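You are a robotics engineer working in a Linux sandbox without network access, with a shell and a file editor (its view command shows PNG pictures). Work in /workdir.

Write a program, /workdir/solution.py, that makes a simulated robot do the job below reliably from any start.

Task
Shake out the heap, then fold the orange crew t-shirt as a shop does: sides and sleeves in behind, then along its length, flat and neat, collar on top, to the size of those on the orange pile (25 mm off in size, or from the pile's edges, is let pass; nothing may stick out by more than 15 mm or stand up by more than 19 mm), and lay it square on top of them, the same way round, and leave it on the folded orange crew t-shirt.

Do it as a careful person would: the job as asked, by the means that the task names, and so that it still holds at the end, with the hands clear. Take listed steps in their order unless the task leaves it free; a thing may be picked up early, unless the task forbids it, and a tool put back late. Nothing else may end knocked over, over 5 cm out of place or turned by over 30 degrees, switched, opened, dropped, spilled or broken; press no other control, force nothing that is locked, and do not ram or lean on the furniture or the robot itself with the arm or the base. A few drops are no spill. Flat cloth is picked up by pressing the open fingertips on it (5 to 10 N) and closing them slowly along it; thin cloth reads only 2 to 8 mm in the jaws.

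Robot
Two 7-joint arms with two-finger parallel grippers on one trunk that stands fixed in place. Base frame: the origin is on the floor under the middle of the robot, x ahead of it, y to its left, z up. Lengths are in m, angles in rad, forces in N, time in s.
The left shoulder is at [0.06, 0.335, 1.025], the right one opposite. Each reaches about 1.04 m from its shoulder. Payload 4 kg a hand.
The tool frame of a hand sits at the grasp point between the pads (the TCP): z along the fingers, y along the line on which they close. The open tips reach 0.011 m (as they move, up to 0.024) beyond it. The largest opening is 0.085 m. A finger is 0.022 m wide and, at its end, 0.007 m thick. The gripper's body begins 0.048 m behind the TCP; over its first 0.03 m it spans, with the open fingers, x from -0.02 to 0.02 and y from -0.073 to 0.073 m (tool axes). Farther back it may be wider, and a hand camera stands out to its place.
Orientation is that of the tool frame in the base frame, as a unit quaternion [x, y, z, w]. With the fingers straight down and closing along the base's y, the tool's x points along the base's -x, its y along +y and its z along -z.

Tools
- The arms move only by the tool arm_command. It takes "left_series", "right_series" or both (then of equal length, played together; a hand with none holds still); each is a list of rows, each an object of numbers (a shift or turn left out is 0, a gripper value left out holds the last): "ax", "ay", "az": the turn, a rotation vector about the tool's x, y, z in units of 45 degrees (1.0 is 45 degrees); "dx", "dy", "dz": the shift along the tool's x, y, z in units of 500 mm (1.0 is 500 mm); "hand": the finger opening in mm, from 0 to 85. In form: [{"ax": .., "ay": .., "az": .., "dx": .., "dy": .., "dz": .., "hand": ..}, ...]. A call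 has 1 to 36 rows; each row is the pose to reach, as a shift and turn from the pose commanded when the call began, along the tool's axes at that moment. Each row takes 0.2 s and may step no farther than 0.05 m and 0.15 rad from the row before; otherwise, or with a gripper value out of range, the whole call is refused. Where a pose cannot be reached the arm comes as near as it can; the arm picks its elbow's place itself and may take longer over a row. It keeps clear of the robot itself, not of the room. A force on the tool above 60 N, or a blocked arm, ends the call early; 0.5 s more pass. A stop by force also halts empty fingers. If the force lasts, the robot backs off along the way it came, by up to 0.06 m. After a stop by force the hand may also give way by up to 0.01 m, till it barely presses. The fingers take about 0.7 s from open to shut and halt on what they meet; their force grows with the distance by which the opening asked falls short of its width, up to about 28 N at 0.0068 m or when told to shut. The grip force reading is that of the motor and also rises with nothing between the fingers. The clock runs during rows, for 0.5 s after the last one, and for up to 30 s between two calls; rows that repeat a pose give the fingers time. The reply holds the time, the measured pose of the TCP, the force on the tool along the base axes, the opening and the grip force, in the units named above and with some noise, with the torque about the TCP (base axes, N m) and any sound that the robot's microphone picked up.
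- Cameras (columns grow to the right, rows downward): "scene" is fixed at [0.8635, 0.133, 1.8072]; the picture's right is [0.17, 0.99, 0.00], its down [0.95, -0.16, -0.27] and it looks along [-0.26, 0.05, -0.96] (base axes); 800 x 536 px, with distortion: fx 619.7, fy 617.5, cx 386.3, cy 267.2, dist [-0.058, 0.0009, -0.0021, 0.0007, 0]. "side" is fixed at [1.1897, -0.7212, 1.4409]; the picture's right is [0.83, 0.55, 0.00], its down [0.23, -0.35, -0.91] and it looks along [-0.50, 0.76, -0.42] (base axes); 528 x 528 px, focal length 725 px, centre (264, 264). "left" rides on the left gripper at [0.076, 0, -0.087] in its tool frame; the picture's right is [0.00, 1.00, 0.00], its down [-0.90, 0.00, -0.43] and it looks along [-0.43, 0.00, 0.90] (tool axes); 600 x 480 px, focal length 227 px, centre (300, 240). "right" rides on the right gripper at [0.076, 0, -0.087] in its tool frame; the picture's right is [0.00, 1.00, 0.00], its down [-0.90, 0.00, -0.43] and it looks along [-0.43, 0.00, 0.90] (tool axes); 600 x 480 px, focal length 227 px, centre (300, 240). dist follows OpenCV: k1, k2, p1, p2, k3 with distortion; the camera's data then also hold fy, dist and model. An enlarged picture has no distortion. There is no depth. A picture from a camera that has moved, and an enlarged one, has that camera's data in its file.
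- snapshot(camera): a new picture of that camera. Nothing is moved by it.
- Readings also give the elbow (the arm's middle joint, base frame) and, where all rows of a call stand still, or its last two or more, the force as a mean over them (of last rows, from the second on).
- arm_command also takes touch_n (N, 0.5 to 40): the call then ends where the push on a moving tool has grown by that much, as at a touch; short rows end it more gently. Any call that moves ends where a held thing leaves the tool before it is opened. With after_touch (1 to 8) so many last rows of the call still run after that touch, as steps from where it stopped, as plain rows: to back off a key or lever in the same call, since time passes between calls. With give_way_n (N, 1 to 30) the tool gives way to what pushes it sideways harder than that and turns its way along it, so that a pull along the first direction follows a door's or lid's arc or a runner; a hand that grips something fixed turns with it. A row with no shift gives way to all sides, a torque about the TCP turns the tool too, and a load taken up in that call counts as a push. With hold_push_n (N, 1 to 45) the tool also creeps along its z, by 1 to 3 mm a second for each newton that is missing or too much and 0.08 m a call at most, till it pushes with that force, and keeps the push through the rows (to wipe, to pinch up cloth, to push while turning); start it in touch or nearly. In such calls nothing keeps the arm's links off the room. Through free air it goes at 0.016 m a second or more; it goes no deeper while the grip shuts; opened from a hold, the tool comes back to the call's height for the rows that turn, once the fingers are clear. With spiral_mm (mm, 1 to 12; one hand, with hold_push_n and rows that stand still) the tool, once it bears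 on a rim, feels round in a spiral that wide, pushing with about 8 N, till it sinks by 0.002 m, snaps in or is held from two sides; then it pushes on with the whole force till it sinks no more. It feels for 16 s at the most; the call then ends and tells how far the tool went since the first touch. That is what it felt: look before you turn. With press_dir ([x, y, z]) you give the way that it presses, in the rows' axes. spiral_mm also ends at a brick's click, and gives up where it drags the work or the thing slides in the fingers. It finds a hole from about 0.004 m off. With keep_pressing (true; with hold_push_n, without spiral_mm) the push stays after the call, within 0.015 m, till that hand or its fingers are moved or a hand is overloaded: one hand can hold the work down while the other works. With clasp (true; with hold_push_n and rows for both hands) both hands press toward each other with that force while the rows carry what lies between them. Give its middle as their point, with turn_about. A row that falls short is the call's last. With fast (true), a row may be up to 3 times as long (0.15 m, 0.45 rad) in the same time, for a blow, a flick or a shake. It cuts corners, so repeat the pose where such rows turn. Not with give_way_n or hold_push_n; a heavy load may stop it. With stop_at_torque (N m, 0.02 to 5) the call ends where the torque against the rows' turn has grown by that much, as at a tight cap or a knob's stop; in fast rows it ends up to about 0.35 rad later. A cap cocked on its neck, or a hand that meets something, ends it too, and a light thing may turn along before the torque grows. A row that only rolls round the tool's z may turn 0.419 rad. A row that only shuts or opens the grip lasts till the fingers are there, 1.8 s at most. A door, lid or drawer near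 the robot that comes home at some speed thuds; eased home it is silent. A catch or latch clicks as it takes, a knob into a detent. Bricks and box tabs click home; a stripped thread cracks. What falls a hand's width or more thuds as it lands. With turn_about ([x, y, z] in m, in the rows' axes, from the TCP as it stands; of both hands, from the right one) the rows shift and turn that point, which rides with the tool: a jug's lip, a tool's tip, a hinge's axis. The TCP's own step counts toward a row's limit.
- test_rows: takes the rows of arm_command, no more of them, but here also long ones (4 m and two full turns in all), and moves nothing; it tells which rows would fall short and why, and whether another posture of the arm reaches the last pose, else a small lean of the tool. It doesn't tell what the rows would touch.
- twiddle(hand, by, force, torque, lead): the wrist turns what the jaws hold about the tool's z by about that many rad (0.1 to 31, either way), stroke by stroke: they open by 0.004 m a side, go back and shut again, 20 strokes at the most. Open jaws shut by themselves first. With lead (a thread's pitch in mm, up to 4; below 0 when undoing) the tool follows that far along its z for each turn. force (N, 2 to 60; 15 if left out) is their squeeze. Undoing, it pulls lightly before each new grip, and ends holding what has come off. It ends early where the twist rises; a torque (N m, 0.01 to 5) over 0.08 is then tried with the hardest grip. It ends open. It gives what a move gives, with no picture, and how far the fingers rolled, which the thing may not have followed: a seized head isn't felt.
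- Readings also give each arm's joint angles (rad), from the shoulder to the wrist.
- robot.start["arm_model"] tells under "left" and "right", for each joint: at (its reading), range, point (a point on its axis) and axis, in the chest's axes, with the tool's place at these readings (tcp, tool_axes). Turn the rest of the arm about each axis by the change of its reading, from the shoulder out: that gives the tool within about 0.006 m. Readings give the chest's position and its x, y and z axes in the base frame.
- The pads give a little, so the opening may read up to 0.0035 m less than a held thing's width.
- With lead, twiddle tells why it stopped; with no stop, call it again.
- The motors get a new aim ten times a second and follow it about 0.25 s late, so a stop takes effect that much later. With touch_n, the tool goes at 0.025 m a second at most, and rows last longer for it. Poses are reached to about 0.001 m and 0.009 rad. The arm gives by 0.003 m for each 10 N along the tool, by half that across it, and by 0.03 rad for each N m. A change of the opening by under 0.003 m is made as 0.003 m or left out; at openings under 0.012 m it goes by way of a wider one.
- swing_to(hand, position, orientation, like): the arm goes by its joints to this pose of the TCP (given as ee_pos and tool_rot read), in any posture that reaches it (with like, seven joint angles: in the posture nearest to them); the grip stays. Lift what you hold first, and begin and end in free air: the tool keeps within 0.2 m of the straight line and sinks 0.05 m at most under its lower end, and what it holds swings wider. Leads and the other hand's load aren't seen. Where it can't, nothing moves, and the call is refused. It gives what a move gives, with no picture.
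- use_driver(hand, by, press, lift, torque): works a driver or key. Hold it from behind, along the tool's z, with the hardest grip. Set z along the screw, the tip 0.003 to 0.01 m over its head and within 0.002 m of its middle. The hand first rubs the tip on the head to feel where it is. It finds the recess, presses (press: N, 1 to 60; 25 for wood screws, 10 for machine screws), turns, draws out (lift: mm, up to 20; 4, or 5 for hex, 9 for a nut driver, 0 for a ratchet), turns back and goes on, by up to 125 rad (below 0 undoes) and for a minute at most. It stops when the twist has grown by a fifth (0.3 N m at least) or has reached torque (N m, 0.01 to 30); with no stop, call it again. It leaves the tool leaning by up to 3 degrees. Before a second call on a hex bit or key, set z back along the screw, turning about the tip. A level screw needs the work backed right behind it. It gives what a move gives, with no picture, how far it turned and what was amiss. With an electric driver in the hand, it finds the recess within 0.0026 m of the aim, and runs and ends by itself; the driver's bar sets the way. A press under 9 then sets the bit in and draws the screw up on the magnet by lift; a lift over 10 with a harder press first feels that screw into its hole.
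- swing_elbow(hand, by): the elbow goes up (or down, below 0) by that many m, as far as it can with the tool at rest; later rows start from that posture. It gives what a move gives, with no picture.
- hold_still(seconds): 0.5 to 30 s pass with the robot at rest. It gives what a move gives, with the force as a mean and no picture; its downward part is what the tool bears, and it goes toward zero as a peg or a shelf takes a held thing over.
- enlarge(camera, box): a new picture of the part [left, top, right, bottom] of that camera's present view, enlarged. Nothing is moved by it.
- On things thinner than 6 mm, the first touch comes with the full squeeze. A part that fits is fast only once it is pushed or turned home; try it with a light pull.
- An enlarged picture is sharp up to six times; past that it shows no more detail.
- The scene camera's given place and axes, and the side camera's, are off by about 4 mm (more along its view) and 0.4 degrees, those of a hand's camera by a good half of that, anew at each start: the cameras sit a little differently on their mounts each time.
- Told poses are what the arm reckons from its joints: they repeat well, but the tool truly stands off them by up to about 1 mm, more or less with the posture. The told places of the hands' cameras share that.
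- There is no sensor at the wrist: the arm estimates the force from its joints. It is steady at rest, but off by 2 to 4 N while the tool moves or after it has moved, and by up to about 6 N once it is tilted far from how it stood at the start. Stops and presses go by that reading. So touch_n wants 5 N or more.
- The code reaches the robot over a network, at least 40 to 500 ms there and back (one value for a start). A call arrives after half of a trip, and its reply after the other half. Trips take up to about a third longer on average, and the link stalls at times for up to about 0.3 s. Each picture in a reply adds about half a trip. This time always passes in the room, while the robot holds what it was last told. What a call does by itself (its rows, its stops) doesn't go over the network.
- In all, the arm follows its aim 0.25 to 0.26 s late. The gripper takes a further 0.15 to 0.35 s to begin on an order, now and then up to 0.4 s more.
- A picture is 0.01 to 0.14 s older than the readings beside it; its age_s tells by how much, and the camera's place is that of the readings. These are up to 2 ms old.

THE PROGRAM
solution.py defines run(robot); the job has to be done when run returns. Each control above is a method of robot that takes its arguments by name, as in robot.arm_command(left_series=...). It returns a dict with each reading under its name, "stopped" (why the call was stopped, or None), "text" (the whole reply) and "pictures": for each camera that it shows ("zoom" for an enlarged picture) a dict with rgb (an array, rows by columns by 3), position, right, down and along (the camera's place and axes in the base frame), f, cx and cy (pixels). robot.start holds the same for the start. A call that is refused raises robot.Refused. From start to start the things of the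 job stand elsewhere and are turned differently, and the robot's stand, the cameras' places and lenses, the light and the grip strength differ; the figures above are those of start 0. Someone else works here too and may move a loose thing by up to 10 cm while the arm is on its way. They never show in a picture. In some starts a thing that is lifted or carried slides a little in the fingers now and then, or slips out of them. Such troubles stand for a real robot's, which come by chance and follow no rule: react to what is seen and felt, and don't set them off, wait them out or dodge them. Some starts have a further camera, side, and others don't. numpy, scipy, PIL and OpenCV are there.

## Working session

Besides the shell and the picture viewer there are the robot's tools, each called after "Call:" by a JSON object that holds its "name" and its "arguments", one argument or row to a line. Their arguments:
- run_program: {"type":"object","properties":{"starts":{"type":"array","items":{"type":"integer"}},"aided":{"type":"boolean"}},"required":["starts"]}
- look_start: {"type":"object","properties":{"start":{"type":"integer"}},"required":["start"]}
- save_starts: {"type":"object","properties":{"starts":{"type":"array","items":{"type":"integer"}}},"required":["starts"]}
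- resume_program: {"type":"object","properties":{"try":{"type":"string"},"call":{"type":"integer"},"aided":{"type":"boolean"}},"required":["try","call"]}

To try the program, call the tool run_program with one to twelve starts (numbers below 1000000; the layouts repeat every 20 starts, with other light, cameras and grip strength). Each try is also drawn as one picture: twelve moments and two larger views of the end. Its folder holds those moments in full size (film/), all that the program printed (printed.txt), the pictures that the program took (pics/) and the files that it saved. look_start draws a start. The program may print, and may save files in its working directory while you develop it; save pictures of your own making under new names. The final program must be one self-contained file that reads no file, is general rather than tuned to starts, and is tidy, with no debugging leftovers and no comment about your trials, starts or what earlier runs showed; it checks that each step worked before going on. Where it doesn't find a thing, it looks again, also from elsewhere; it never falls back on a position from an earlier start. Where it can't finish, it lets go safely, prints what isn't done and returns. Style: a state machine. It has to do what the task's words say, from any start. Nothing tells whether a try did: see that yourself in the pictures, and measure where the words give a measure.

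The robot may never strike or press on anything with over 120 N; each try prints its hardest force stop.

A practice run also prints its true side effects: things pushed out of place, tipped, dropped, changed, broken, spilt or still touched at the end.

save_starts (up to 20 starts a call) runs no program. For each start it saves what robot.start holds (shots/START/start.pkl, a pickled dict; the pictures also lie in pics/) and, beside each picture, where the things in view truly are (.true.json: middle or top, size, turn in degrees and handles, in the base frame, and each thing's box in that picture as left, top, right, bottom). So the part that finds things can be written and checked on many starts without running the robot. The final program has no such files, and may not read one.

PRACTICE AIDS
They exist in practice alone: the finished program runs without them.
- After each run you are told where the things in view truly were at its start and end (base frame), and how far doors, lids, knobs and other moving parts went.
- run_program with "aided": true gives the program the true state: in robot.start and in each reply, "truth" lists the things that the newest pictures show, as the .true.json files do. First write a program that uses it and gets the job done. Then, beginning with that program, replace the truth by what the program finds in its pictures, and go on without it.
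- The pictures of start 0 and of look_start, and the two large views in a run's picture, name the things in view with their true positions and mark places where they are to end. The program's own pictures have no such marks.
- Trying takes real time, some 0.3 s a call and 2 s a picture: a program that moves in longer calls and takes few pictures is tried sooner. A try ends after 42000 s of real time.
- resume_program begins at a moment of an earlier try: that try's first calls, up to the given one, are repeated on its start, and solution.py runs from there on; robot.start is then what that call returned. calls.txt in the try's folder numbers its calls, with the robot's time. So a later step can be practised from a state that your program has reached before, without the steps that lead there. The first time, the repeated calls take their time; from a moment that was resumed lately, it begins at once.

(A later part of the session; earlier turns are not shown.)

```bash
cd /workdir && cat src/3_sight*
```

```text
# ---------------------------------------------------------------------------- sight

CELL = 0.002
GRID_ORIGIN = np.array([0.2, -0.75])
GRID = GRID_ORIGIN + CELL * np.dstack(np.mgrid[:550, :800])


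def cell_of(point):
    return np.round((np.asarray(point)[..., :2] - GRID_ORIGIN) / CELL).astype(int)


def disc(radius):
    size = 2 * round(radius / CELL) + 1
    return cv2.getStructuringElement(cv2.MORPH_ELLIPSE, (size, size))


def opened(mask, radius):
    return cv2.morphologyEx(mask.astype(np.uint8), cv2.MORPH_OPEN, disc(radius)) > 0


def grown(mask, radius):
    return cv2.distanceTransform((~mask).astype(np.uint8), cv2.DIST_L2, 5) * CELL <= radius


def hull_mask(points):
    mask = np.zeros(GRID.shape[:2], np.uint8)
    cv2.fillConvexPoly(mask, cv2.convexHull(cell_of(points)[:, ::-1].astype(np.int32)), 1)
    return mask > 0


def blobs(mask, least_area):
    """The connected parts of a mask with their holes filled, the largest first."""
    count, labels, stats, _ = cv2.connectedComponentsWithStats(mask.astype(np.uint8), connectivity=4)
    areas = stats[:, cv2.CC_STAT_AREA] * CELL**2
    order = sorted((k for k in range(1, count) if areas[k] >= least_area), key=lambda k: -areas[k])
    return [ndimage.binary_fill_holes(labels == k) for k in order]


def fit_line(stations, values):
    """The slope and the offset of a line through the values, unmoved by a few stray ones."""
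    first, second = np.triu_indices(len(stations), len(stations) // 3)
    slope = np.median((values[second] - values[first]) / (stations[second] - stations[first]))
    return slope, np.median(values - slope * stations)


def project(picture, points):
    rays = points - np.asarray(picture["position"])
    depth = np.maximum(rays @ picture["along"], 1e-3)
    return (picture["f"] * (rays @ picture["right"]) / depth + picture["cx"],
            picture["f"] * (rays @ picture["down"]) / depth + picture["cy"])


def sample(picture, places, level):
    """The colours that a picture shows at these places of a level plane; black if unseen."""
    columns, rows = project(picture, np.dstack([places, np.full(places.shape[:2], level)]))
    return cv2.remap(np.asarray(picture["rgb"]), columns.astype(np.float32), rows.astype(np.float32), cv2.INTER_LINEAR)


def stereo_level(first, second, region, levels):
    """The height at which two pictures of a flat region agree best."""
    places = GRID[region][::3][:30000, None]

    def agreement(level):
        a, b = (sample(picture, places, level)[:, 0].astype(float) for picture in (first, second))
        seen = a.any(axis=1) & b.any(axis=1)
        if seen.sum() < 100:
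            return -1.0
        return np.corrcoef(*(np.diff(colours[seen, 2]) for colours in (a, b)))[0, 1]

    coarse = max(np.arange(*levels, 0.005), key=agreement)
    return float(max(coarse + np.arange(-0.004, 0.0045, 0.001), key=agreement))


def relief(first, second, places, levels):
    """The height of a surface over a grid of places, from two pictures of it."""
    def blurred(image, width):
        return cv2.GaussianBlur(image, (0, 0), width)

    def agreement(level):
        greys = (sample(picture, places, level).sum(axis=2, dtype=np.float32) for picture in (first, second))
        a, b = (blurred(grey, 0.8) - blurred(grey, 4) for grey in greys)
        return blurred(blurred(a * b, 3) / np.sqrt(blurred(a * a, 3) * blurred(b * b, 3) + 1e-3), 5)

    scores = np.array([agreement(level) for level in levels])
    heights = levels[scores.argmax(axis=0)]
    return ndimage.median_filter(np.where(scores.max(axis=0) > 0.3, heights, np.median(heights)), 11)


class View:
    """A picture as seen from above on a level plane, sorted into cloth and bare table."""

    def __init__(self, picture, level):
        self.camera, self.level = np.asarray(picture["position"]), level
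        colours = cv2.GaussianBlur(sample(picture, GRID, level).astype(np.float32), (0, 0), 0.8)
        red, green, blue = cv2.split(colours)
        self.warmth = (red - blue) / (red + blue + 1)
        hue = (green - blue) / np.maximum(red - blue, 1)
        orange = (red > 70) & (hue > 0.2) & ((hue < 0.95) | (red > 240))
        sure = orange & (self.warmth > 0.2)
        limit = np.clip(0.45 * np.median(self.warmth[sure]), 0.14, 0.2) if sure.any() else 0.2
        self.cloth = opened(orange & (self.warmth > limit), 0.004)
        self.bare = (self.warmth < -0.05) & (blue > 70)
        self.white = (self.warmth < limit) & (blue > 0.8 * np.median(red[sure] if sure.any() else red))

    def shadow(self, points):
        """The cells behind a convex body, as the camera sees it."""
        rays = points - self.camera
        return hull_mask(self.camera + rays * ((self.level - self.camera[2]) / rays[:, 2:]))


class Frame:
    """Plane coordinates: along a heading, and across it to the left."""

    def __init__(self, origin, heading):
        self.origin, self.heading = np.asarray(origin, float), heading
        self.along = np.array([np.cos(heading), np.sin(heading)])
        self.across = np.array([-self.along[1], self.along[0]])

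    def at(self, along, across):
        return self.origin + np.multiply.outer(along, self.along) + np.multiply.outer(across, self.across)

    def of(self, points):
        offset = np.asarray(points)[..., :2] - self.origin
        return offset @ self.along, offset @ self.across


class Shape:
    """The silhouette of a piece of cloth."""

    def __init__(self, mask, view):
        self.mask = mask
        self.points = GRID[::2, ::2][mask[::2, ::2]]
        self.centre = self.points.mean(axis=0)
        self.area = mask.sum() * CELL**2
        contours, _ = cv2.findContours(mask.astype(np.uint8), cv2.RETR_EXTERNAL, cv2.CHAIN_APPROX_NONE)
        self.outline = GRID_ORIGIN + CELL * np.vstack(contours)[:, 0, ::-1]
        self.print = GRID[mask & view.white & ~view.cloth]

    def shows_print(self):
        return len(self.print) * CELL**2 > 0.0015

    def farthest(self, direction, among=None):
        points = self.outline if among is None else self.outline[among]
        if not len(points):
            raise Trouble("no cloth where a corner should be")
        extent = points @ unit(direction)
        return points[extent > extent.max() - CELL].mean(axis=0)

    def sides(self, frame, stations):
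        """How far right and left the outline lies at each station along the frame."""
        return self._crossings(*frame.of(self.outline), stations)

    def ends(self, frame, stations):
        """How far back and ahead the outline lies at each station across the frame."""
        return self._crossings(*frame.of(self.outline)[::-1], stations)

    @staticmethod
    def _crossings(keys, values, stations):
        groups = [values[np.abs(keys - station) < 1.5 * CELL] for station in stations]
        if not all(map(len, groups)):
            raise Trouble("the cloth is not of the expected shape")
        return np.array([(group.min(), group.max()) for group in groups]).T

    def centred(self, frame, stations):
        """The frame moved onto the middle line between the two sides."""
        slope, offset = fit_line(stations, self.sides(frame, stations).mean(axis=0))
        return Frame(frame.at(0, offset), frame.heading + np.arctan(slope))

    def far_end(self, frame, half_width=0.1):
        """The frame moved ahead to where the cloth ends."""
        _, ends = self.ends(frame, np.linspace(-half_width, half_width, 15))
        return Frame(frame.at(np.median(ends), 0), frame.heading)


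# A four-sided piece of cloth. Its frame lies at the middle of its near end and points away from the robot.
Block = namedtuple("Block", "frame length width")


def fit_block(shape):
    corners = cv2.boxPoints(cv2.minAreaRect(shape.outline.astype(np.float32)))
    edges = corners[1] - corners[0], corners[2] - corners[1]
    edge = max(edges, key=lambda e: abs(unit(e)[0]))
    frame = Frame(corners.mean(axis=0), np.arctan(edge[1] / edge[0]))
    stations = np.linspace(-0.38, 0.38, 21) * np.linalg.norm(edge)
    frame = shape.centred(frame, stations)
    right, left = shape.sides(frame, stations)
    width = np.median(left - right)
    near, far = shape.ends(frame, np.linspace(-0.4, 0.4, 41) * width)
    start, end = np.percentile(near, 10), np.percentile(far, 90)
    return Block(Frame(frame.at(start, 0), frame.heading), end - start, width)


def find_hem(shape):
    """A frame at the middle of the hem, pointing out of the shirt, or None if no flat lower body shows."""
    depth = 0.27

    def match(heading):
        frame = Frame((0, 0), heading)
        along, across = frame.of(shape.points)
        hem = np.percentile(along, 99) + 0.005
        end = across[along > hem - depth]
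        middle = end.mean()
        inside = np.sum(np.abs(end - middle) < BODY_WIDTH / 2)
        overlap = inside / (depth * BODY_WIDTH / (2 * CELL) ** 2 + len(end) - inside)
        return overlap + 0.05 * np.cos(heading), Frame(frame.at(hem, middle), heading)

    score, frame = max(map(match, np.radians(np.arange(-180, 180, 3))), key=lambda found: found[0])
    if score < 0.89:
        return None
    stations = np.linspace(-depth, -0.06, 12)
    frame = shape.centred(frame, stations)
    if np.percentile(np.abs(np.abs(shape.sides(frame, stations)) - BODY_WIDTH / 2), 80) > 0.025:
        return None
    return shape.far_end(frame, 0.17)


def lies_flat(shape, hem):
    """Whether the shirt lies at its full length and width, with straight sides."""
    along, across = hem.of(shape.outline)
    if not BODY_LENGTH - 0.03 < -along.min() < BODY_LENGTH + 0.04:
        return False
    edges = np.abs(shape.sides(hem, np.linspace(-ARMPIT_FROM_HEM + 0.05, -0.04, 16)))
    shoulders = np.abs(shape.sides(hem, [-SLEEVE_FROM_HEM]))
    collar = across[along < along.min() + 0.05]
    return (np.abs(edges - BODY_WIDTH / 2).max() < 0.025 and edges.mean() > BODY_WIDTH / 2 - 0.012
            and shoulders.min() > 0.4 * BODY_WIDTH and abs(collar.min() + collar.max()) < 0.12)


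def bulge(stations, edge):
    """How far an edge strays at most from its own straight line."""
    return np.abs(edge - np.polyval(fit_line(stations, edge), stations)).max()


def protruding_tips(shape, views):
    """A heap's outline, first the points that stick out farthest and lie low, so that all views agree."""
    disputed = np.any([view.cloth for view in views], axis=0) & ~np.all([view.cloth for view in views], axis=0)
    doubt = cv2.blur(disputed.astype(np.float32), (21, 21))[tuple(cell_of(shape.outline).T)]
    score = np.linalg.norm(shape.outline - shape.centre, axis=1) - 0.1 * doubt
    return shape.outline[np.argsort(-score)]


def displacement(shape, view, point, radius):
    """How far the cloth about a point lies from where the shape has it, or None if it looks different."""
    search = round(0.02 / CELL)
    weights = disc(radius)
    half = len(weights) // 2
    row, column = cell_of(point)

    def around(image, size):
        return np.pad(image, size)[row:row + 2 * size + 1, column:column + 2 * size + 1].astype(np.float32)

    seen = (around(view.cloth, half) - around(view.bare, half)) * weights
    expected = 2 * around(shape.mask, half + search) - 1
    agreement = cv2.matchTemplate(expected, seen, cv2.TM_CCORR) / (np.abs(seen).sum() + 1)
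    shifts = CELL * (search - np.dstack(np.indices(agreement.shape)))
    best = np.unravel_index(np.argmax(agreement - 3 * np.linalg.norm(shifts, axis=2)), agreement.shape)
    return shifts[best] if agreement[best] > 0.7 else None
```

```bash
cd /workdir && cat src/4_scene*
```

```text
class Scene:
    """The table, the pile and the shirt, as last seen."""

    def __init__(self, pictures):
        """Finds the table and the pile in two pictures that one camera took from different places."""
        views = [View(picture, 0.75) for picture in pictures]
        free = self._table_top(views[0].bare & views[1].bare) & ~grown(views[0].cloth | views[1].cloth, 0.04)
        self.level = stereo_level(*pictures, free, (0.68, 0.82))
        bare = np.any([opened(View(picture, self.level).bare, 0.006) for picture in pictures], axis=0)
        self.table = hull_mask(GRID[self._table_top(bare)])
        self.near_edge = np.median([GRID[column, 0, 0].min() for column in self.table.T if column.any()])
        self.pile = self.shirt = None
        self.views, self.touches = {}, []
        self.pile_height = 0.04
        if not any(map(self.find_pile, pictures)):
            raise Trouble("the pile is not in view")
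        levels = self.level + 0.01, self.level + 0.15
        self.pile_height = stereo_level(*pictures, hull_mask(self.pile_corners(-0.06)), levels) - self.level
        self.find_pile(pictures[1])

    @staticmethod
    def _table_top(bare):
        tops = blobs(bare, 0.1)
        if not tops:
            raise Trouble("the table is not in view")
        return tops[0]

    @property
    def pile_level(self):
        return self.level + self.pile_height

    def felt(self, level):
        """Takes the table's height from the fingers, once they have pressed on it."""
        self.touches.append(level)
        self.level = float(np.percentile(self.touches, 30))

    def update(self, pictures):
        self.views = {hand: self.view(picture) for hand, picture in pictures.items()}
        if "left" in pictures:
            self.find_pile(pictures["left"])
        self.shirt = self.find_shirt([self.views.get("right") or self.views["left"]])

    def view(self, picture):
        return View(picture, self.level + 0.005)

    def find_pile(self, picture):
        """Takes the pile from this picture if it shows there on its own; tells whether it does."""
        view = View(picture, self.pile_level - 0.006)
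        found = []
        for mask in blobs(view.cloth & grown(self.table, 0.05), 0.06):
            shape = Shape(mask, view)
            short, long = sorted(cv2.minAreaRect(shape.outline.astype(np.float32))[1])
            known = self.pile is None or distance(shape.centre, self.pile_centre()) < 0.17
            if known and 0.24 < short < 0.36 and 0.33 < long < 0.44 and shape.area > 0.85 * short * long:
                found.append(fit_block(shape))
        if found:
            self.pile = found[0]
        return bool(found)

    def pile_centre(self):
        return self.pile.frame.at(self.pile.length / 2, 0)

    def pile_corners(self, margin):
        frame, length, width = self.pile
        return np.array([frame.at(along, side * (width / 2 + margin))
                         for along in (-margin, length + margin) for side in (-1, 1)])

    def on_pile(self, pictures):
        """The outline of what lies on the pile, and places on its top with their heights."""
        views = [View(picture, self.pile_level + 0.016) for picture in pictures]
        pieces = blobs(views[0].cloth & views[1].cloth & grown(self.table, 0.05), 0.06)
        if not pieces:
            raise Trouble("the pile is not in view")
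        shape = min((Shape(mask, views[0]) for mask in pieces), key=lambda s: distance(s.centre, self.pile_centre()))
        frame, length, width = self.pile
        places = frame.at(*np.mgrid[0.025:length - 0.04:0.0012, 0.03 - width / 2:width / 2 - 0.03:0.0012])
        heights = relief(*pictures, places, self.pile_level + np.arange(-0.015, 0.1, 0.0015))
        return shape, places.reshape(-1, 2), heights.ravel()

    def find_shirt(self, views):
        """The largest piece of cloth beside the pile that all these views show."""
        box = np.array([raised(corner, level) for corner in self.pile_corners(0.02)
                        for level in (self.level, self.pile_level)])
        cloth = grown(self.table, 0.08)
        for view in views:
            cloth = cloth & view.cloth & ~view.shadow(box)
        pieces = blobs(cloth, 0.004)
        return Shape(pieces[0], views[0]) if pieces else None

    def clear_of_edges(self, points, margin=0.02):
        """Whether fingers can be set down at these places: on the table and off the pile."""
        blocked = grown(~self.table, margin) | hull_mask(self.pile_corners(0.05))
        return ~blocked[tuple(cell_of(points).T)]

    def lane(self):
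        """The y along which the shirt is laid: as near the pile as its sleeves allow."""
        near_right, _, far_right, _ = self.pile_corners(0.0)
        return float(np.clip(min(near_right[1] - 0.35, far_right[1] - 0.3), -0.14, -0.06))
```

```bash
cd /workdir && sed -n 1,420p src/5_job*
```

```text
# ---------------------------------------------------------------------------- job

# Where and how a hand pinches; goal is for the step that follows.
Spot = namedtuple("Spot", "place turn opening goal slide", defaults=(0.045, None, None))


def straddle(edge, outward, bite):
    """The place and the opening that set one finger beside an edge and the other that far in."""
    return edge + (0.01 - bite) / 2 * outward, bite + 0.01


class Job:
    """The state machine. Each state is a method that returns the next one.

    begin > survey > pick > trail > span > hang_by_sleeves > survey > spread > survey
    > fold_sides > fold_length > carry > inspect. A step that fails leads to recover,
    a shirt that lies badly on the pile to take_off, and too many failures to give_up.
    """

    def __init__(self, robot):
        self.robot = robot
        self.arms = Arms(robot)
        self.scene = None
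        self.undone = "the shirt is not shaken out, folded or laid on the pile"
        self.shaken = False
        self.picker, self.wanted = "right", None
        self.trailer = self.sleeve_hand = None
        self.trails = self.spreads = self.troubles = 0
        self.length = self.width = self.hem = self.half_body = None

    def run(self):
        state = self.begin
        while state:
            try:
                state = state()
            except (Trouble, self.robot.Refused) as trouble:
                print("%s: %s" % (state.__name__, trouble))
                self.troubles += 1
                state = self.recover if self.troubles < MOST_TROUBLES else self.give_up

    # ------------------------------------------------------------ looking and pinching

    def table(self, point, height=0.0):
        return raised(point, self.scene.level + height)

    def look(self, hands=HANDS, letting_go=None, opening=0.045):
        """Looks at the table with these hands, after some have let go along the given ways."""
        ways = {hand: list((letting_go or {}).get(hand, [])) for hand in hands}
        steps = max(map(len, ways.values()))
        for hand, way in ways.items():
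            way += [Via()] * (steps - len(way))
            way += [Via(LOOKOUT[hand], aim(0, 0.35), OPEN, 0.13)]
        if letting_go:
            self.arms.release(ways, opening)
        elif any(distance(self.arms.tip(hand), LOOKOUT[hand]) > 0.02 for hand in hands):
            self.arms.move(ways)
        for hand in hands:
            if self.arms.contorted(hand):
                self.arms.swing(hand, LOOKOUT[hand])
        for shift in (None,) + OTHER_VIEWS:
            if shift:
                self.arms.move({hand: [Via(LOOKOUT[hand] + shift)] for hand in hands}, 0.1)
            self.scene.update({hand: self.arms.picture(hand) for hand in hands})
            if self.scene.shirt:
                return
        raise Missing("the shirt is not in view")

    def over_pile(self, aside=0.0):
        """An enlarged picture from above the pile."""
        turn = aim(0, 0.13)
        camera = raised(self.scene.pile_centre() + (-0.025, aside), self.scene.pile_level + 0.5)
        self.arms.move({"left": [Via(camera - turn.apply([0.076, 0, -0.087 - TCP_TO_TIP]), turn, OPEN), Via()]}, 0.13)
        return self.robot.enlarge(camera="left", box=[125, 5, 475, 285])["pictures"]["zoom"]

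    def view_pile_top(self):
        return self.scene.on_pile([self.over_pile(aside) for aside in (0.05, -0.05)])

    def lifted(self, hand, height=0.08):
        return Via(self.arms.tip(hand) + height * UP, pace=0.045)

    def grasp(self, plan):
        """Pinches at the spots that the plan gives for the last look. Looks and tries again if need be."""
        lookers = [hand for hand in HANDS if hand not in self.arms.holding]
        deeper, wary = 0.0, True
        for _ in range(4):
            spots = plan(deeper)
            low = {hand: self.table(spot.place, fingertip_drop(spot.turn, spot.opening)) for hand, spot in spots.items()}
            self.arms.move({hand: [Via(low[hand] - 0.07 * spot.turn.apply(UP) + 0.04 * UP, spot.turn, spot.opening)]
                            for hand, spot in spots.items()}, 0.11)
            shifts = {hand: displacement(self.scene.shirt, self.scene.view(self.arms.picture(hand)), spot.place, 0.05)
                      for hand, spot in spots.items()}
            if wary and any(shift is None for shift in shifts.values()):
                wary = False
                self.look(lookers)
                continue
            for hand, shift in shifts.items():
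                if shift is not None:
                    low[hand][:2] += shift
            self.arms.move({hand: [Via(low[hand] + 0.025 * UP), Via(low[hand] + 0.001 * UP, pace=0.012)] for hand in spots})
            openings = {hand: spot.opening for hand, spot in spots.items()}
            slides = {hand: spot.slide for hand, spot in spots.items() if spot.slide is not None}
            try:
                self.scene.felt(self.arms.pinch(openings, 2 if self.scene.touches else 6, slides))
                return spots
            except Slipped:
                if not self.arms.holding >= set(HANDS) - set(lookers):
                    raise
            deeper += 0.007
            self.look(lookers, {hand: [self.lifted(hand)] for hand in spots})
        raise Trouble("the cloth would not be pinched")

    def corner_spot(self, hand, corner, inset, yaw=None):
        points = self.scene.shirt.points
        nearby = points[np.linalg.norm(points - corner, axis=1) < 0.04]
        place = corner + inset * unit(nearby.mean(axis=0) - corner)
        if reach(hand, self.table(place)) > PINCH_REACH + 0.02 or not self.scene.clear_of_edges(place, 0.005):
            raise Trouble("a corner lies out of the %s hand's reach" % hand)
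        return Spot(place, level_aim(hand, self.table(place), yaw))

    # ------------------------------------------------------------ carrying cloth

    def aside(self, hand):
        return Via(self.table((0.5, self.scene.lane() + SIDE[hand] * 0.52), 0.45), aim(0, 0.35), OPEN)

    def hold_up(self, spread, height, middle, tilt):
        """Raises the cloth between both hands, side by side."""
        self.arms.move({hand: [self.lifted(hand, 0.06),
                               Via(self.table((0.62, middle + SIDE[hand] * spread / 2), height), aim(0, tilt))]
                        for hand in HANDS}, 0.11)

    def draw(self, stations, spread, middle):
        """Takes both hands side by side through stations of x, height, tilt and pace."""
        self.arms.move({hand: [Via(self.table((x, middle + SIDE[hand] * spread / 2), height), aim(0, tilt), None, pace)
                               for x, height, tilt, pace in stations] for hand in HANDS})

    def lay_toward_robot(self, drop, far, near, spread, middle):
        """Lets the lowest part of the hanging cloth land far out, and lays the rest toward the robot."""
        self.draw([(far + 0.02, drop + 0.05, 1.3, 0.08), (far, drop - 0.03, 1.3, 0.05), (near, 0.025, 0.2, 0.06)],
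                  spread, middle)

    def middle_for(self, spread):
        """The y about which hands this far apart keep clear of the pile."""
        return min(self.scene.lane(), self.scene.pile_corners(0.0)[:, 1].min() - 0.04 - spread / 2)

    def put_down(self):
        """Lowers whatever the hands hold onto the table."""
        def way(hand):
            if hand not in self.arms.holding:
                return [self.lifted(hand), self.aside(hand)]
            y = self.scene.lane() + SIDE[hand] * 0.12
            return [self.lifted(hand), Via(self.table((0.8, y), 0.7), aim(0, 0.8)), Via(self.table((0.58, y), 0.08), aim(0, 0.3))]

        if self.arms.holding:
            self.arms.move({hand: way(hand) for hand in HANDS}, 0.06)

    # ------------------------------------------------------------ states: from the heap to a flat shirt

    def begin(self):
        """Finds the table, the pile and the shirt. After a failure it looks from elsewhere."""
        shift = OTHER_VIEWS[self.troubles % len(OTHER_VIEWS)] if self.troubles else 0.0
        for hand in reversed(HANDS):
            self.arms.swing(hand, LOOKOUT[hand] + shift)
        pictures = [self.arms.picture("left")]
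        self.arms.move({"left": [Via(self.arms.tip("left") + (0, 0.3, 0))]}, 0.1)
        pictures.append(self.arms.picture("left"))
        self.scene = Scene(pictures)
        self.length, self.width = self.scene.pile.length + 0.012, self.scene.pile.width + 0.007
        self.look()
        return self.survey

    def survey(self):
        """Decides from the last look how to go on."""
        shirt = self.scene.shirt
        hem = find_hem(shirt) if self.shaken else None
        if hem is None or self.spreads >= 3:
            return self.pick
        if lies_flat(shirt, hem):
            if shirt.shows_print():
                self.picker, self.wanted = "right", self.sleeve_tip(hem, "left")
                return self.pick
            place = (self.scene.near_edge + HEM_FROM_EDGE, self.scene.lane())
            if abs(hem.heading) < 0.12 and np.all(np.abs(hem.origin - place) < (0.035, 0.05)):
                return self.fold_sides
        return self.spread

    def pick(self):
        """Pinches a point of the heap that sticks out."""
        if self.arms.time() > LAST_RESTART:
            return self.give_up
        picker, wanted = self.picker, self.wanted
        self.picker, self.wanted = "right", None
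        self.trails = self.spreads = 0

        def plan(deeper):
            views = list(self.scene.views.values())
            tips = protruding_tips(self.scene.find_shirt(views) or self.scene.shirt, views)
            if wanted is not None:
                tips = tips[np.argsort(np.linalg.norm(tips - wanted, axis=1))]
            for hand in (picker, OTHER[picker]):
                usable = self.scene.clear_of_edges(tips) & [reach(hand, self.table(tip)) < PINCH_REACH for tip in tips]
                if usable.any():
                    return {hand: self.corner_spot(hand, tips[usable][0], 0.014 + deeper)}
            raise Missing("no edge of the shirt lies free on the table")

        try:
            (self.sleeve_hand,) = self.grasp(plan)
        except Missing:
            return self.take_off
        return self.trail

    def trail(self):
        """Shakes the shirt out by one hand, trails its lowest point on the table and pinches that."""
        self.trails += 1
        (hand,) = self.arms.holding
        free, side, lane = OTHER[hand], SIDE[hand], self.scene.lane()
        self.arms.move({hand: [self.lifted(hand, 0.06), Via(self.table((0.66, lane + 0.12), 0.88), aim(-0.4 * side, 0.9))],
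                        free: [Via(), self.aside(free)]}, 0.12)
        self.arms.shake(2)
        self.trailer, self.shaken = hand, True
        self.undone = "the shirt is not folded or laid on the pile"
        self.arms.move({hand: [Via(self.table((0.65, lane), 0.8)),
                               Via(self.table((0.63, lane + side * 0.28), 0.56), aim(0, 0.5)),
                               Via(self.table((0.62, lane + side * 0.38), 0.52)),
                               Via(self.table((0.6, lane + side * 0.48), 0.42), aim(0, 0.3))],
                        free: [Via(), Via(), Via(LOOKOUT[free])]}, 0.06)
        self.look([free])
        self.grasp(lambda deeper: {free: self.corner_spot(free, self.scene.shirt.farthest((0, -side)), 0.012 + deeper)})
        return self.span

    def span(self):
        """Stretches the shirt along its diagonal and lays it down, so that the free sleeve points away."""
        self.hold_up(min(self.arms.spread(), 0.7), 0.66, self.scene.lane() - 0.05, 0.6)
        length = self.arms.pull_taut(DIAGONAL)
        if length < 0.9 * DIAGONAL and self.trails < 3:
            hand, self.sleeve_hand = self.trailer, OTHER[self.sleeve_hand]
            self.arms.release({hand: [Via(self.arms.tip(hand) + (-0.08, SIDE[hand] * 0.08, 0.03))]}, 0.06)
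            return self.trail
        self.arms.shake(1)
        spread = length - 0.03
        self.lay_toward_robot(0.5, 0.88, self.scene.near_edge + 0.03, spread, self.middle_for(spread))
        return self.hang_by_sleeves

    def hang_by_sleeves(self):
        """Exchanges the hem corner for the free sleeve, and lays the body down from the sleeves."""
        keeper, free = self.sleeve_hand, OTHER[self.sleeve_hand]
        kept, left_off = self.arms.tip(keeper)[:2], self.arms.tip(free)[:2]
        self.look([free], {free: [self.lifted(free)]})
        sleeve = self.scene.shirt.farthest((1, 0))
        if distance(sleeve, kept) < distance(sleeve, left_off) and self.trails < 3:
            self.look(HANDS, {keeper: [self.lifted(keeper)]})
            self.picker, self.wanted = keeper, sleeve
            return self.pick
        self.grasp(lambda deeper: {free: self.corner_spot(free, self.scene.shirt.farthest((1, 0)), 0.016 + deeper)})
        self.hold_up(min(self.arms.spread(), 0.62), 0.74, self.middle_for(SLEEVE_SPAN), 0.6)
        spread = self.arms.pull_taut(SLEEVE_SPAN) - 0.016
        self.arms.shake(2)
        self.lay_toward_robot(SLEEVE_FROM_HEM, 0.95, 0.47, spread, self.middle_for(spread))
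        self.look(HANDS, {hand: [self.lifted(hand)] for hand in HANDS})
        return self.survey

    def spread(self):
        """Takes the shirt by its hem and draws it flat over the table's near edge."""
        self.spreads += 1

        def plan(deeper):
            shirt = self.scene.shirt
            hem = find_hem(shirt)
            if hem is None:
                raise Trouble("the hem is not in view")
            at_hem = hem.of(shirt.outline)[0] > -0.15
            corners = sorted((shirt.farthest(hem.along + side * hem.across, at_hem) for side in (1, -1)),
                             key=lambda corner: -corner[1])
            return {hand: self.corner_spot(hand, corner, 0.019 + deeper, 0.0) for hand, corner in zip(HANDS, corners)}

        self.grasp(plan)
        self.sleeve_hand = None
        edge, lane = self.scene.near_edge, self.scene.lane()
        self.hold_up(min(self.arms.spread(), BODY_WIDTH - 0.06), 0.76, lane, 0.7)
        spread = self.arms.pull_taut(BODY_WIDTH - 0.015) - 0.014
        self.arms.shake(2)
        end = edge + HEM_FROM_EDGE - 0.02
        self.draw([(edge - 0.04, 0.72, 0.3, 0.08), (edge - 0.03, 0.35, 0.1, 0.1), (edge + 0.1, 0.12, 0.1, 0.07),
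                   (end - 0.12, 0.06, 0.6, 0.06), (end, 0.022, 0.9, 0.04)], spread, lane)
        self.look(HANDS, {hand: [Via(self.arms.tip(hand) + (-0.02, 0, 0.08))] for hand in HANDS})
        return self.survey

    # ------------------------------------------------------------ states: folding

    def sleeve_tip(self, hem, side):
        shirt = self.scene.shirt
        along, _ = hem.of(shirt.outline)
        among = (along < -ARMPIT_FROM_HEM - 0.03) & self.scene.clear_of_edges(shirt.outline)
        return shirt.farthest(SIDE[side] * hem.across - 0.45 * hem.along, among)

    def side_edge(self, side, stations):
        """How far from the shirt's middle line its edge lies on that side."""
        return SIDE[side] * self.scene.shirt.sides(self.hem, stations)[int(side == "left")]

    def follow_hem(self, side):
        """Finds the shirt's own frame anew, from the hem and one unfolded side."""
        shirt, sign = self.scene.shirt, SIDE[side]
        along, across = self.hem.of(shirt.points)
        self.hem = Frame(self.hem.at(np.percentile(along, 99), np.median(across)), self.hem.heading)
        stations = np.linspace(-ARMPIT_FROM_HEM + 0.07, -0.06, 12)
        slope, offset = np.polyfit(stations, sign * (self.side_edge(side, stations) - self.half_body), 1)
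        self.hem = shirt.far_end(Frame(self.hem.at(0, offset), self.hem.heading + np.arctan(slope)))

    def fold_sides(self):
        """Folds both sides in over the back, with their sleeves."""
        shirt = self.scene.shirt
        self.hem = find_hem(shirt)
        self.half_body = np.median(np.abs(shirt.sides(self.hem, np.linspace(-0.3, -0.06, 12))))
        stations = np.linspace(-SLEEVE_FROM_HEM, -0.06, 12)
        for side in HANDS:
            self.fold_side(side, side == HANDS[-1])
            if np.abs(self.side_edge(side, stations) - self.width / 2).max() > 0.045:
                raise Trouble("the %s side does not lie folded in" % side)
        if abs(np.mean(sum(self.side_edge(side, stations) for side in HANDS)) - self.width) > OFF_SIZE + 0.005:
            raise Trouble("the shirt is not as wide as the pile")
        return self.fold_length

    def fold_side(self, side, second):
        """Folds one side in: its own hand takes the hem corner, the other hand the sleeve."""
        sign, far, near = SIDE[side], side, OTHER[side]

        def spot(part, station, edge, outward, bite):
            crease = (self.width - NARROWER[part]) / 2
            if second:
                first = self.side_edge(OTHER[side], station + np.array([-0.03, 0, 0.03])).mean()
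                crease += np.clip(crease - first, -0.012, 0.012)
            place, opening = straddle(edge, outward, bite)
            travel = sign * (self.hem.of(edge - bite * outward)[1] + self.hem.of(place)[1])
            travel -= 2 * (crease + SIDE_ALLOWANCE[part])
            return Spot(place, None, opening, -travel * sign * self.hem.across)

        def plan(deeper):
            self.follow_hem(side)
            hem = self.hem
            for inset in np.arange(0.025, 0.1, 0.004):
                edge = hem.at(-inset, sign * self.side_edge(side, [-inset])[0])
                corner = spot("hem", -0.08, edge, sign * hem.across, 0.023 + deeper)
                if (reach(far, self.table(corner.place)) < PINCH_REACH - 0.005
                        and reach(far, self.table(corner.place + corner.goal, 0.025)) < FULL_REACH - 0.012):
                    break
            tip = self.sleeve_tip(hem, side)
            turn = level_aim(near, self.table(tip), tilt=0.75)
            closing = turn.apply([0, 1, 0])[:2]
            outward = closing * np.sign(sign * closing @ hem.across)
            sleeve = spot("sleeve", -SLEEVE_FROM_HEM + 0.02, tip, outward, 0.028 + deeper)
            return {far: corner._replace(turn=level_aim(far, self.table(corner.place), hem.heading)),
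                    near: sleeve._replace(turn=turn)}

        ways, leaves = {}, {}
        for hand, (_, turn, _, travel, _) in self.grasp(plan).items():
            start = self.arms.tip(hand)[:2]
            end, arc = start + travel, min(0.36 * np.linalg.norm(travel) + 0.015, 0.075)
            last = leaned(hand, self.table(end, 0.02), turn) if hand == far else aim(0.6 * bearing(hand, end), 0.42)
            ways[hand] = [Via(self.table(start + 0.3 * travel, arc)),
                          Via(self.table(start + 0.7 * travel, arc), between(turn, last, 0.5)),
                          Via(self.table(end, fingertip_drop(last, 0.03) + (0.013 if hand == far else 0.019)), last)]
            leaves[hand] = [Via(), Via(self.table(end, 0.09) - (0.02, 0, 0))]
        self.arms.move(ways, 0.04)
        self.look(HANDS, leaves, 0.03)

    def fold_length(self):
        """Folds the hem end over toward the robot, and leaves the collar end as long as the pile."""
        def plan(deeper):
            shirt = self.scene.shirt
            hem = shirt.far_end(fit_block(shirt).frame)
            for inset in np.arange(0.02, 0.1, 0.004):
                right, left = shirt.sides(hem, [-max(inset, 0.035)])[:, 0]
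                bites = {hand: straddle(hem.at(-inset, edge), SIDE[hand] * hem.across, 0.028 + deeper)
                         for hand, edge in zip(HANDS, (left, right))}
                if all(reach(hand, self.table(place)) < PINCH_REACH - 0.003 for hand, (place, _) in bites.items()):
                    break
            travel = 2 * (BODY_LENGTH - self.length - inset) - LENGTH_ALLOWANCE
            return {hand: Spot(place, level_aim(hand, self.table(place), hem.heading), opening, -travel * hem.along,
                               -SIDE[hand] * (opening - 0.007) / 2 * hem.across)
                    for hand, (place, opening) in bites.items()}

        ways, leaves = {}, {}
        for hand, spot in self.grasp(plan).items():
            start = self.arms.tip(hand)[:2]
            end = start + spot.goal
            ways[hand] = [Via(self.table(start + 0.5 * spot.goal, 0.35 * np.linalg.norm(spot.goal))),
                          Via(self.table(end, 0.042), aim(0, 0.6))]
            leaves[hand] = [Via(), Via(self.table(end, 0.11) - (0.03, 0, 0))]
        self.arms.move(ways, 0.04)
        self.look(HANDS, leaves, 0.036)
        _, length, width = fit_block(self.scene.shirt)
        if not -0.06 < length - self.length < 0.02 or abs(width - self.width) > 0.035:
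            raise Trouble("the folded shirt is not of the pile's size")
        return self.carry

    # ------------------------------------------------------------ states: onto the pile

    def carry(self):
        """Lifts the shirt by its fold and takes it to the pile."""
        scene = self.scene
        if not any(scene.find_pile(self.over_pile(aside)) for aside in (0.0, 0.1, -0.1)):
            raise Trouble("the pile is not in view")

        def plan(deeper):
            frame, length, _ = fit_block(scene.shirt)
            right, left = scene.shirt.sides(frame, length - np.array([0.03, 0.045, 0.06])).mean(axis=1)
            spots = {}
            for hand in HANDS:
                offset = SIDE[hand] * max((left - right) / 2 - CARRY_INSET, 0.1)
                across = (left + right) / 2 + offset
                place = frame.at(scene.shirt.ends(frame, [across])[1, 0] - 0.014 - deeper, across)
                spots[hand] = Spot(place, level_aim(hand, self.table(place), frame.heading - np.pi / 2), 0.05, offset)
            return spots

        spots = self.grasp(plan)
        clear = scene.pile_height + self.length + 0.04
        self.arms.move({hand: [Via(self.table(spot.place - (0.03, 0), 0.14)),
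                               Via(self.table(spot.place - (0.13, 0), clear), aim(-np.pi / 2, 0))]
                        for hand, spot in spots.items()}, 0.04)
        self.lay_on_pile({hand: spot.goal for hand, spot in spots.items()})
        return self.inspect
```

```bash
cd /workdir && sed -n 420,530p src/5_job* && cat dev/ov_log.py dev/ov10.py && cat dev/build.sh dev/sh.sh dev/pk.py dev/tv.py dev/replay.py
```

```text
        return self.inspect

    def lay_on_pile(self, offsets):
        """Lands the collar on the pile's far end, and lays the shirt from there toward the robot."""
        frame, top, length = self.scene.pile.frame, self.scene.pile_level, self.length

        def station(along, height, tilt, pace):
            while along > 0 and any(reach(hand, raised(frame.at(along, across), top + height)) > FULL_REACH - 0.003
                                    for hand, across in offsets.items()):
                along -= 0.002
            turn = Rotation.from_rotvec(raised(-tilt * frame.across, 0)) * aim(frame.heading - np.pi / 2, 0)
            return {hand: Via(raised(frame.at(along, across), top + height), turn, None, pace)
                    for hand, across in offsets.items()}

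        def through(*stations):
            self.arms.move({hand: [station(*figures)[hand] for figures in stations] for hand in HANDS})

        through((0.14, length + 0.04, 0.7, 0.045))
        through((length + 0.01, length + 0.015, 1.35, 0.05), (length, length - 0.035, 1.35, 0.05), (0.187, 0.15, 0.8, 0.04))
        through((0.018, 0.018, 0, 0.03))
        self.arms.release({hand: [Via(self.arms.tip(hand) + (-0.01, 0, 0.09))] for hand in HANDS})
        self.arms.move({"right": [Via(LOOKOUT["right"], aim(0, 0.35), OPEN)],
                        "left": [Via(self.arms.tip("left") + 0.25 * UP, aim(0, 0.13), OPEN)]}, 0.12)

    def faults(self):
        """What is amiss with the shirt on the pile."""
        shape, _, heights = self.view_pile_top()
        pile = self.scene.pile
        frame = Frame(self.scene.pile_centre(), pile.frame.heading)
        size = np.array([self.length, self.width])
        low, high = np.min(frame.of(shape.outline), axis=1), np.max(frame.of(shape.outline), axis=1)
        lengthwise, crosswise = np.linspace(-0.42, 0.3, 30) * self.length, np.linspace(-0.38, 0.38, 20) * self.width
        fold, collar = (bulge(crosswise, end) for end in shape.ends(frame, crosswise))
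        sides = max(bulge(lengthwise, side) for side in shape.sides(frame, lengthwise))
        checks = {
            "does not lie on the pile": np.median(heights) < self.scene.pile_level + 0.006,
            "does not lie front up": not shape.shows_print(),
            "is not of the pile's size": np.abs(high - low - size).max() > OFF_SIZE,
            "is off the pile's edges": np.abs([high - size / 2, low + size / 2]).max() > OFF_SIZE,
            "has a part that sticks out": max(sides, fold) > STICK_OUT,
            "has a part that stands up": heights.max() - np.median(heights) > STAND_UP,
        }
        return [fault for fault, found in checks.items() if found]

    def inspect(self):
        """Measures the shirt on the pile, and starts anew if it will not pass."""
        faults = self.faults()
        if not faults:
            print("Done: the shirt lies folded on the pile.")
            return None
        self.undone = "the shirt " + " and ".join(faults)
        print("inspect: " + self.undone)
        return self.take_off

    # ------------------------------------------------------------ states: after a mishap

    def take_off(self):
        """Lifts the shirt off the pile by its highest part."""
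        if self.arms.time() > LAST_RESTART:
            return self.give_up
        _, places, heights = self.view_pile_top()
        place, height = places[heights.argmax()], heights.max()
        if height < self.scene.pile_level + 0.018:
            raise Trouble("the shirt is not on the pile")
        tip = raised(place, height + 0.005)
        turn = level_aim("left", tip)
        self.arms.move({"left": [Via(tip + 0.08 * UP, turn, 0.06, 0.11), Via(tip, pace=0.02)]})
        self.arms.pinch({"left": 0.06}, 8)
        self.undone = "the shirt is not folded or laid on the pile"
        self.arms.move({"left": [Via(raised(place, height + 0.6), aim(0, 0.7))]}, 0.06)
        self.trails = self.spreads = 0
        self.sleeve_hand = "right"
        return self.trail

    def recover(self):
        """Goes on with what one hand still holds, or else lets go and looks anew."""
        if self.scene is None:
            return self.begin
        if len(self.arms.holding) == 1 and self.trails < 4:
            free = OTHER[min(self.arms.holding)]
            self.sleeve_hand = self.sleeve_hand or free
            self.arms.release({free: [self.lifted(free)]}, 0.06)
            return self.trail
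        self.put_down()
        try:
            self.look(HANDS, {hand: [self.lifted(hand)] for hand in HANDS})
        except Missing:
            return self.take_off
        return self.survey

    def give_up(self):
        """Lets go over the table, takes the hands clear and tells what is left undone."""
        for step in (self.put_down, lambda: self.arms.release({hand: [self.lifted(hand)] for hand in HANDS})):
            try:
                step()
            except (Trouble, self.robot.Refused) as trouble:
                print("give_up: %s" % trouble)
        print("Not done: %s." % self.undone)
        return None


def run(robot):
    Job(robot).run()


# ======================= dev overlay: logging =======================
import time, traceback
class Wall(Exception): pass
class Proxy:
    WALL=12600
    def __init__(s,robot):
        s.r=robot; s.start=robot.start; s.Refused=robot.Refused; s.f=open('log.txt','a'); s.w0=time.time(); s.calls=0; s.last=robot.start; s.T={}; s.take(robot.start); s.armed=True
    def log(s,*a):
        print(*[np.round(x,3).tolist() if isinstance(x,(np.ndarray,float)) else x for x in a],file=s.f,flush=True)
    def take(s,r):
        for t in r.get('truth') or []: s.T[t['name']]=t
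    def shirt(s): return s.T.get('orange crew t-shirt')
    def keys(s):
        t=s.shirt(); return np.array(t['own_corners']+[t['neck']]) if t else None
    def where(s):
        return '/'.join([f.name for f in traceback.extract_stack() if f.name not in ('<module>','run','where','call','say','play','move','<lambda>','<dictcomp>') and not f.name.startswith(('_','dev_')) and f.filename==s.file][-4:])
    file=(lambda:0).__code__.co_filename
    def __getattr__(s,name):
        fn=getattr(s.r,name)
        def call(**kw):
            if s.armed and time.time()-s.w0>s.WALL: s.armed=False; raise Wall()
            s.calls+=1
            try: r=fn(**kw)
            except s.Refused as e: s.log('#%d'%s.calls,name,s.where(),'REFUSED',str(e)[:300]); raise
            s.take(r)
            if name in('snapshot','enlarge'): s.log('  ',name,kw['camera'],'call',s.calls,s.where())
            else: s.last=r; s.say(name,kw)
            return r
        return call
    def say(s,name,kw):
        l=s.last; n=len(kw.get('left_series') or kw.get('right_series') or [])
        tip=lambda h:np.array(l[h+'_ee_pos'])+TCP_TO_TIP*Rotation.from_quat(l[h+'_tool_rot']).apply(UP)
        s.log('#%d'%s.calls,s.where()+'[%d]'%n,'t',l['time'],'wall %d'%(time.time()-s.w0),*[x for h in HANDS for x in (h[0].upper(),tip(h),round(l[h+'_finger_gap']*1000,1),l[h+'_grasp_force'],l[h+'_ft_force'])])
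        for line in l['text'].split('\n'):
            if 'joints allow' not in line and (': ' not in line[:48] or 'reach' in line or 'stop' in line or 'sound' in line): s.log('     !',line[:230])
        s.log('     J',np.round(l['left_joint angles'],1),np.round(l['right_joint angles'],1))
        if s.shirt(): s.log('     K',s.keys(),s.shirt()['lies_open'],s.shirt()['top_z'])
    def dev_snap(s,*cams):
        for c in cams:
            if c in s.start['pictures']: s.snapshot(camera=c)

# ======================= dev overlay: batch 10 =======================
LAY={0:(0.72,0.431),1:(0.661,0.387),2:(0.708,0.397),3:(0.663,0.452),4:(0.713,0.45),5:(0.717,0.396),6:(0.65,0.444),7:(0.708,0.422),8:(0.673,0.426),9:(0.708,0.452),10:(0.639,0.456),11:(0.658,0.425),12:(0.711,0.407),13:(0.696,0.407),14:(0.715,0.419),15:(0.671,0.441),16:(0.707,0.412),17:(0.648,0.423),18:(0.637,0.4),19:(0.642,0.444)}
VAR={1:(.013,.023,''),3:(.013,.023,''),5:(.013,.023,'again'),0:(.013,.023,''),15:(.013,.023,''),6:(.027,.019,''),11:(.027,.019,''),7:(.027,.019,'again'),
     12:(.013,.023,'slip'),18:(.027,.019,'far'),19:(.013,.023,'left'),2:(.013,.023,'centre')}
INJECT=''
Proxy.WALL=13500
class DevJob(Job):
    def note(s,tag):
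        sc=s.scene; R=s.robot
        R.log('==',tag,'level',sc.level,'edge',float(sc.near_edge),'lane',sc.lane(),'pile',sc.pile_centre(),round(np.degrees(sc.pile.frame.heading),1),float(sc.pile.length),float(sc.pile.width),'top',float(sc.pile_level),'want',float(s.length),float(s.width))
    def begin(s):
        r=super().begin(); s.note('measured'); sh=s.scene.shirt
        if INJECT=='far':
            v=list(s.scene.views.values()); t=protruding_tips(s.scene.find_shirt(v),v)[0]; s.wanted=2*sh.centre-t
        if INJECT=='left': s.picker='left'
        return r
    def corner_spot(s,hand,corner,inset,yaw=None):
        global INJECT
        if INJECT=='centre': INJECT=''; inset=0.055
        return super().corner_spot(hand,corner,inset,yaw)
    def hold_up(s,*a):
        global INJECT
        super().hold_up(*a)
        if INJECT=='slip' and s.state=='spread':
            INJECT=''; s.arms.holding.discard('left'); s.arms.move({'left':[Via(grip=0.04),Via(),Via(s.arms.tip('left')+(-0.03,0.03,0.03)),Via(grip=0.0),Via()]}); s.arms.holding.add('left')
    def grasp(s,plan):
        def logged(deeper):
            spots=plan(deeper); K=s.robot.keys()
            for h,sp in spots.items():
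                s.robot.log('   spot',h,sp.place,'deeper',deeper,'open',float(sp.opening),'goal',sp.goal if isinstance(sp.goal,(np.ndarray,float)) else '',*([] if K is None else ['key dist',np.linalg.norm(K[:,:2]-sp.place,axis=1)]))
            return spots
        r=super().grasp(logged); s.robot.log('   level',s.scene.level)
        if s.state=='fold_length': s.robot.dev_snap(*r)
        return r
    def survey(s):
        sh=s.scene.shirt; hem=find_hem(sh) if s.shaken else None
        s.robot.log('   survey area',float(sh.area),'print',sh.shows_print(),'hem',hem and (hem.origin.round(3).tolist(),round(float(hem.heading),3),bool(lies_flat(sh,hem)),round(float(-hem.of(sh.outline)[0].min()),3)))
        return super().survey()
    def fold_side(s,side,second):
        super().fold_side(side,second)
        if second: s.robot.enlarge(camera='right',box=[150,20,450,290])
        s.robot.log('   after side',side,*[(s.side_edge(h,np.linspace(-0.6,-0.03,8))*1000).round().astype(int).tolist() for h in HANDS])
    def fold_length(s):
        try: return super().fold_length()
        finally:
            b=fit_block(s.scene.shirt); s.robot.log('   packet',b.frame.origin,round(np.degrees(b.frame.heading),1),float(b.length),float(b.width)); s.robot.enlarge(camera='right',box=[190,100,410,290])
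    def lay_on_pile(s,offsets):
        s.note('landing'); super().lay_on_pile(offsets)
    def view_pile_top(s):
        r=shape,_,h=super().view_pile_top(); fr=Frame(s.scene.pile_centre(),s.scene.pile.frame.heading); a=np.array(fr.of(shape.outline))
        s.robot.log('   TOP size',np.ptp(a,axis=1),'lo',a.min(1),'hi',a.max(1),'h',np.percentile(h,[50,75,100])-s.scene.pile_level); return r
    def inspect(s):
        global INJECT
        r=super().inspect(); s.robot.dev_snap('side'); s.robot.log('   FINAL',r and s.undone,s.robot.shirt())
        if INJECT=='again': INJECT=''; return s.take_off
        return r if not s.robot.T else None
    def run(s):
        state=s.begin
        while state:
            s.state=state.__name__; s.robot.log('== STATE',s.state)
            try: state=state()
            except (Trouble,s.robot.Refused) as e:
                s.robot.log('== TROUBLE',s.state,e); print(s.state,e); s.robot.dev_snap('scene','side'); s.troubles+=1
                state=s.recover if s.troubles<MOST_TROUBLES else s.give_up
class DevArms(Arms):
    def move(s,ways,*a,**k):
        super().move(ways,*a,**k)
        if s.holding and s.job.state in('carry','take_off') and s.tip('left')[2]>0.9: s.robot.dev_snap('side')
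def run(robot):
    global INJECT
    R=Proxy(robot)
    if 'orange pile' in R.T:
        p=R.T['orange pile']['top'][:2]; key=min(VAR,key=lambda k:distance(LAY[k],p))
        NARROWER['hem'],NARROWER['sleeve'],INJECT=VAR[key]; R.log('VAR',key,VAR[key])
    else: R.armed=False
    job=DevJob(R); job.arms=DevArms(R); job.arms.job=job
    try: job.run()
    except Exception as e:
        R.armed=False; R.log(traceback.format_exc()); print('error',repr(e)); R.dev_snap('scene','side','left','right')
#!/bin/bash
# build.sh [overlay]  -> solution.py
cd /workdir; cat src/[1-5]_*.py > /tmp/core.py
if [ -n "$1" ]; then cat /tmp/core.py "$@" > solution.py; else cp /tmp/core.py solution.py; fi
#!/bin/bash
# short log view
grep -v '^     [JK]\|snapshot\|enlarge' "$1" | sed 's/\[0.0, 0.0, 0.0\]//g; s#grasp/grasp#grasp#; s#release/release#release#; s#fold_sides/##; s#fold_side/fold_side#fold_side#; s#fold_length/fold_length#fold_length#; s#hang_by_sleeves#sleeves#; s#grasp/press_and_shut#pinch#' | cut -c1-${2:-200}
"""pk.py out cols width RUNGLOB pattern[:index] ... : pictures by log pattern"""
import sys,glob,re,cv2,numpy as np
def index(d):
    fs=sorted(glob.glob(d+'/pics/*.png')); fs=[f for f in fs if '/000_' not in f]
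    calls=[l.rstrip('\n') for l in open(d+'/log.txt') if re.match(r'#\d+|   (snapshot|enlarge)',l)]
    out=[]; i=0
    for l in calls:
        if l.startswith('#'): continue
        cam='zoom' if 'enlarge' in l else l.split()[1]
        while i<len(fs) and not fs[i].endswith(cam+'.png'): i+=1
        if i<len(fs): out.append((fs[i],l.strip())); i+=1
    return out
def tile(f,label,w,crop=None):
    im=cv2.imread(f) if f else np.zeros((4,5,3),np.uint8); h=int(w*0.85); s=min(w/im.shape[1],h/im.shape[0]); im=cv2.resize(im,None,fx=s,fy=s,interpolation=cv2.INTER_AREA if s<1 else cv2.INTER_CUBIC)
    t=np.zeros((h,w,3),np.uint8); t[:im.shape[0],:im.shape[1]]=im[:h,:w]; cv2.putText(t,label,(3,14),0,0.45,(0,0,0),3); cv2.putText(t,label,(3,14),0,0.45,(0,255,255),1); return t
if __name__=='__main__':
    out,cols,w=sys.argv[1],int(sys.argv[2]),int(sys.argv[3]); ims=[]
    for d in [x for g in sys.argv[4].split(',') for x in sorted(glob.glob(g))]:
        I=index(d)
        for p in sys.argv[5:]:
            p,_,k=p.partition('@'); m=[x for x in I if re.search(p,x[1])]
            sel=m if k=='*' else [m[int(k or 0)]] if len(m)>int(k or 0)>=-len(m) else [(None,'')]
            ims+=[tile(f,d.split('start')[-1]+' '+(f or '').split('/')[-1][:-4],w) for f,l in sel]
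    ims+=[np.zeros_like(ims[0])]*(-len(ims)%cols)
    cv2.imwrite(out,np.vstack([np.hstack(ims[i:i+cols]) for i in range(0,len(ims),cols)]))
"""tv.py out cols RUNGLOB x0,x1,y0,y1,res z pattern@idx ... : rectified top views with a grid"""
import sys,glob,re,cv2,numpy as np
sys.path.insert(0,'/workdir/dev'); from cam import *; from pk import index
out,cols=sys.argv[1],int(sys.argv[2]); x0,x1,y0,y1,res=map(float,sys.argv[4].split(',')); z=float(sys.argv[5]); ims=[]
for d in [x for g in sys.argv[3].split(',') for x in sorted(glob.glob(g))]:
    I=index(d)
    for p in sys.argv[6:]:
        p,_,k=p.partition('@'); m=[x for x in I if re.search(p,x[1])]
        for f,_ in (m if k=='*' else [m[int(k or 0)]] if len(m)>int(k or 0)>=-len(m) else [(None,'')]):
            if f is None: ims.append(None); continue
            im=top(load(f),z,x0,x1,y0,y1,res)[...,::-1].copy()
            for x in np.arange(0,1.5,0.1):
                for y in np.arange(-1,1,0.1): cv2.drawMarker(im,(int(round((y1-y)/res)),int(round((x1-x)/res))),(0,0,0),0,5)
            cv2.putText(im,d.split('start')[-1]+' '+f.split('/')[-1][:-4],(3,14),0,0.45,(0,255,255),1); ims.append(im)
Z=np.zeros_like(next(i for i in ims if i is not None)); ims=[Z if i is None else i for i in ims]; ims+=[Z]*(-len(ims)%cols)
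cv2.imwrite(out,np.vstack([np.hstack(ims[i:i+cols]) for i in range(0,len(ims),cols)]))
import sys,glob,re,numpy as np
sys.path.insert(0,'/workdir/dev'); sys.path.insert(0,'/tmp')
from cam import load; from pk import index
import core
from core import *
class Run:
    def __init__(s,d):
        s.d=d; s.I=index(d); s.L=open(d+'/log.txt').read().split('\n')
        s.scene=Scene([s.pic('left.*begin',0),s.pic('left.*begin',1)]); s.scene.level=float([l for l in s.L if l.startswith('   level')][3].split()[1])
    def pic(s,pat,k=0): return load([x[0] for x in s.I if re.search(pat,x[1])][k])
    def look(s,pat,k=0): s.scene.update({h:s.pic(h+'.*'+pat,k) for h in HANDS}); return s.scene.shirt
```

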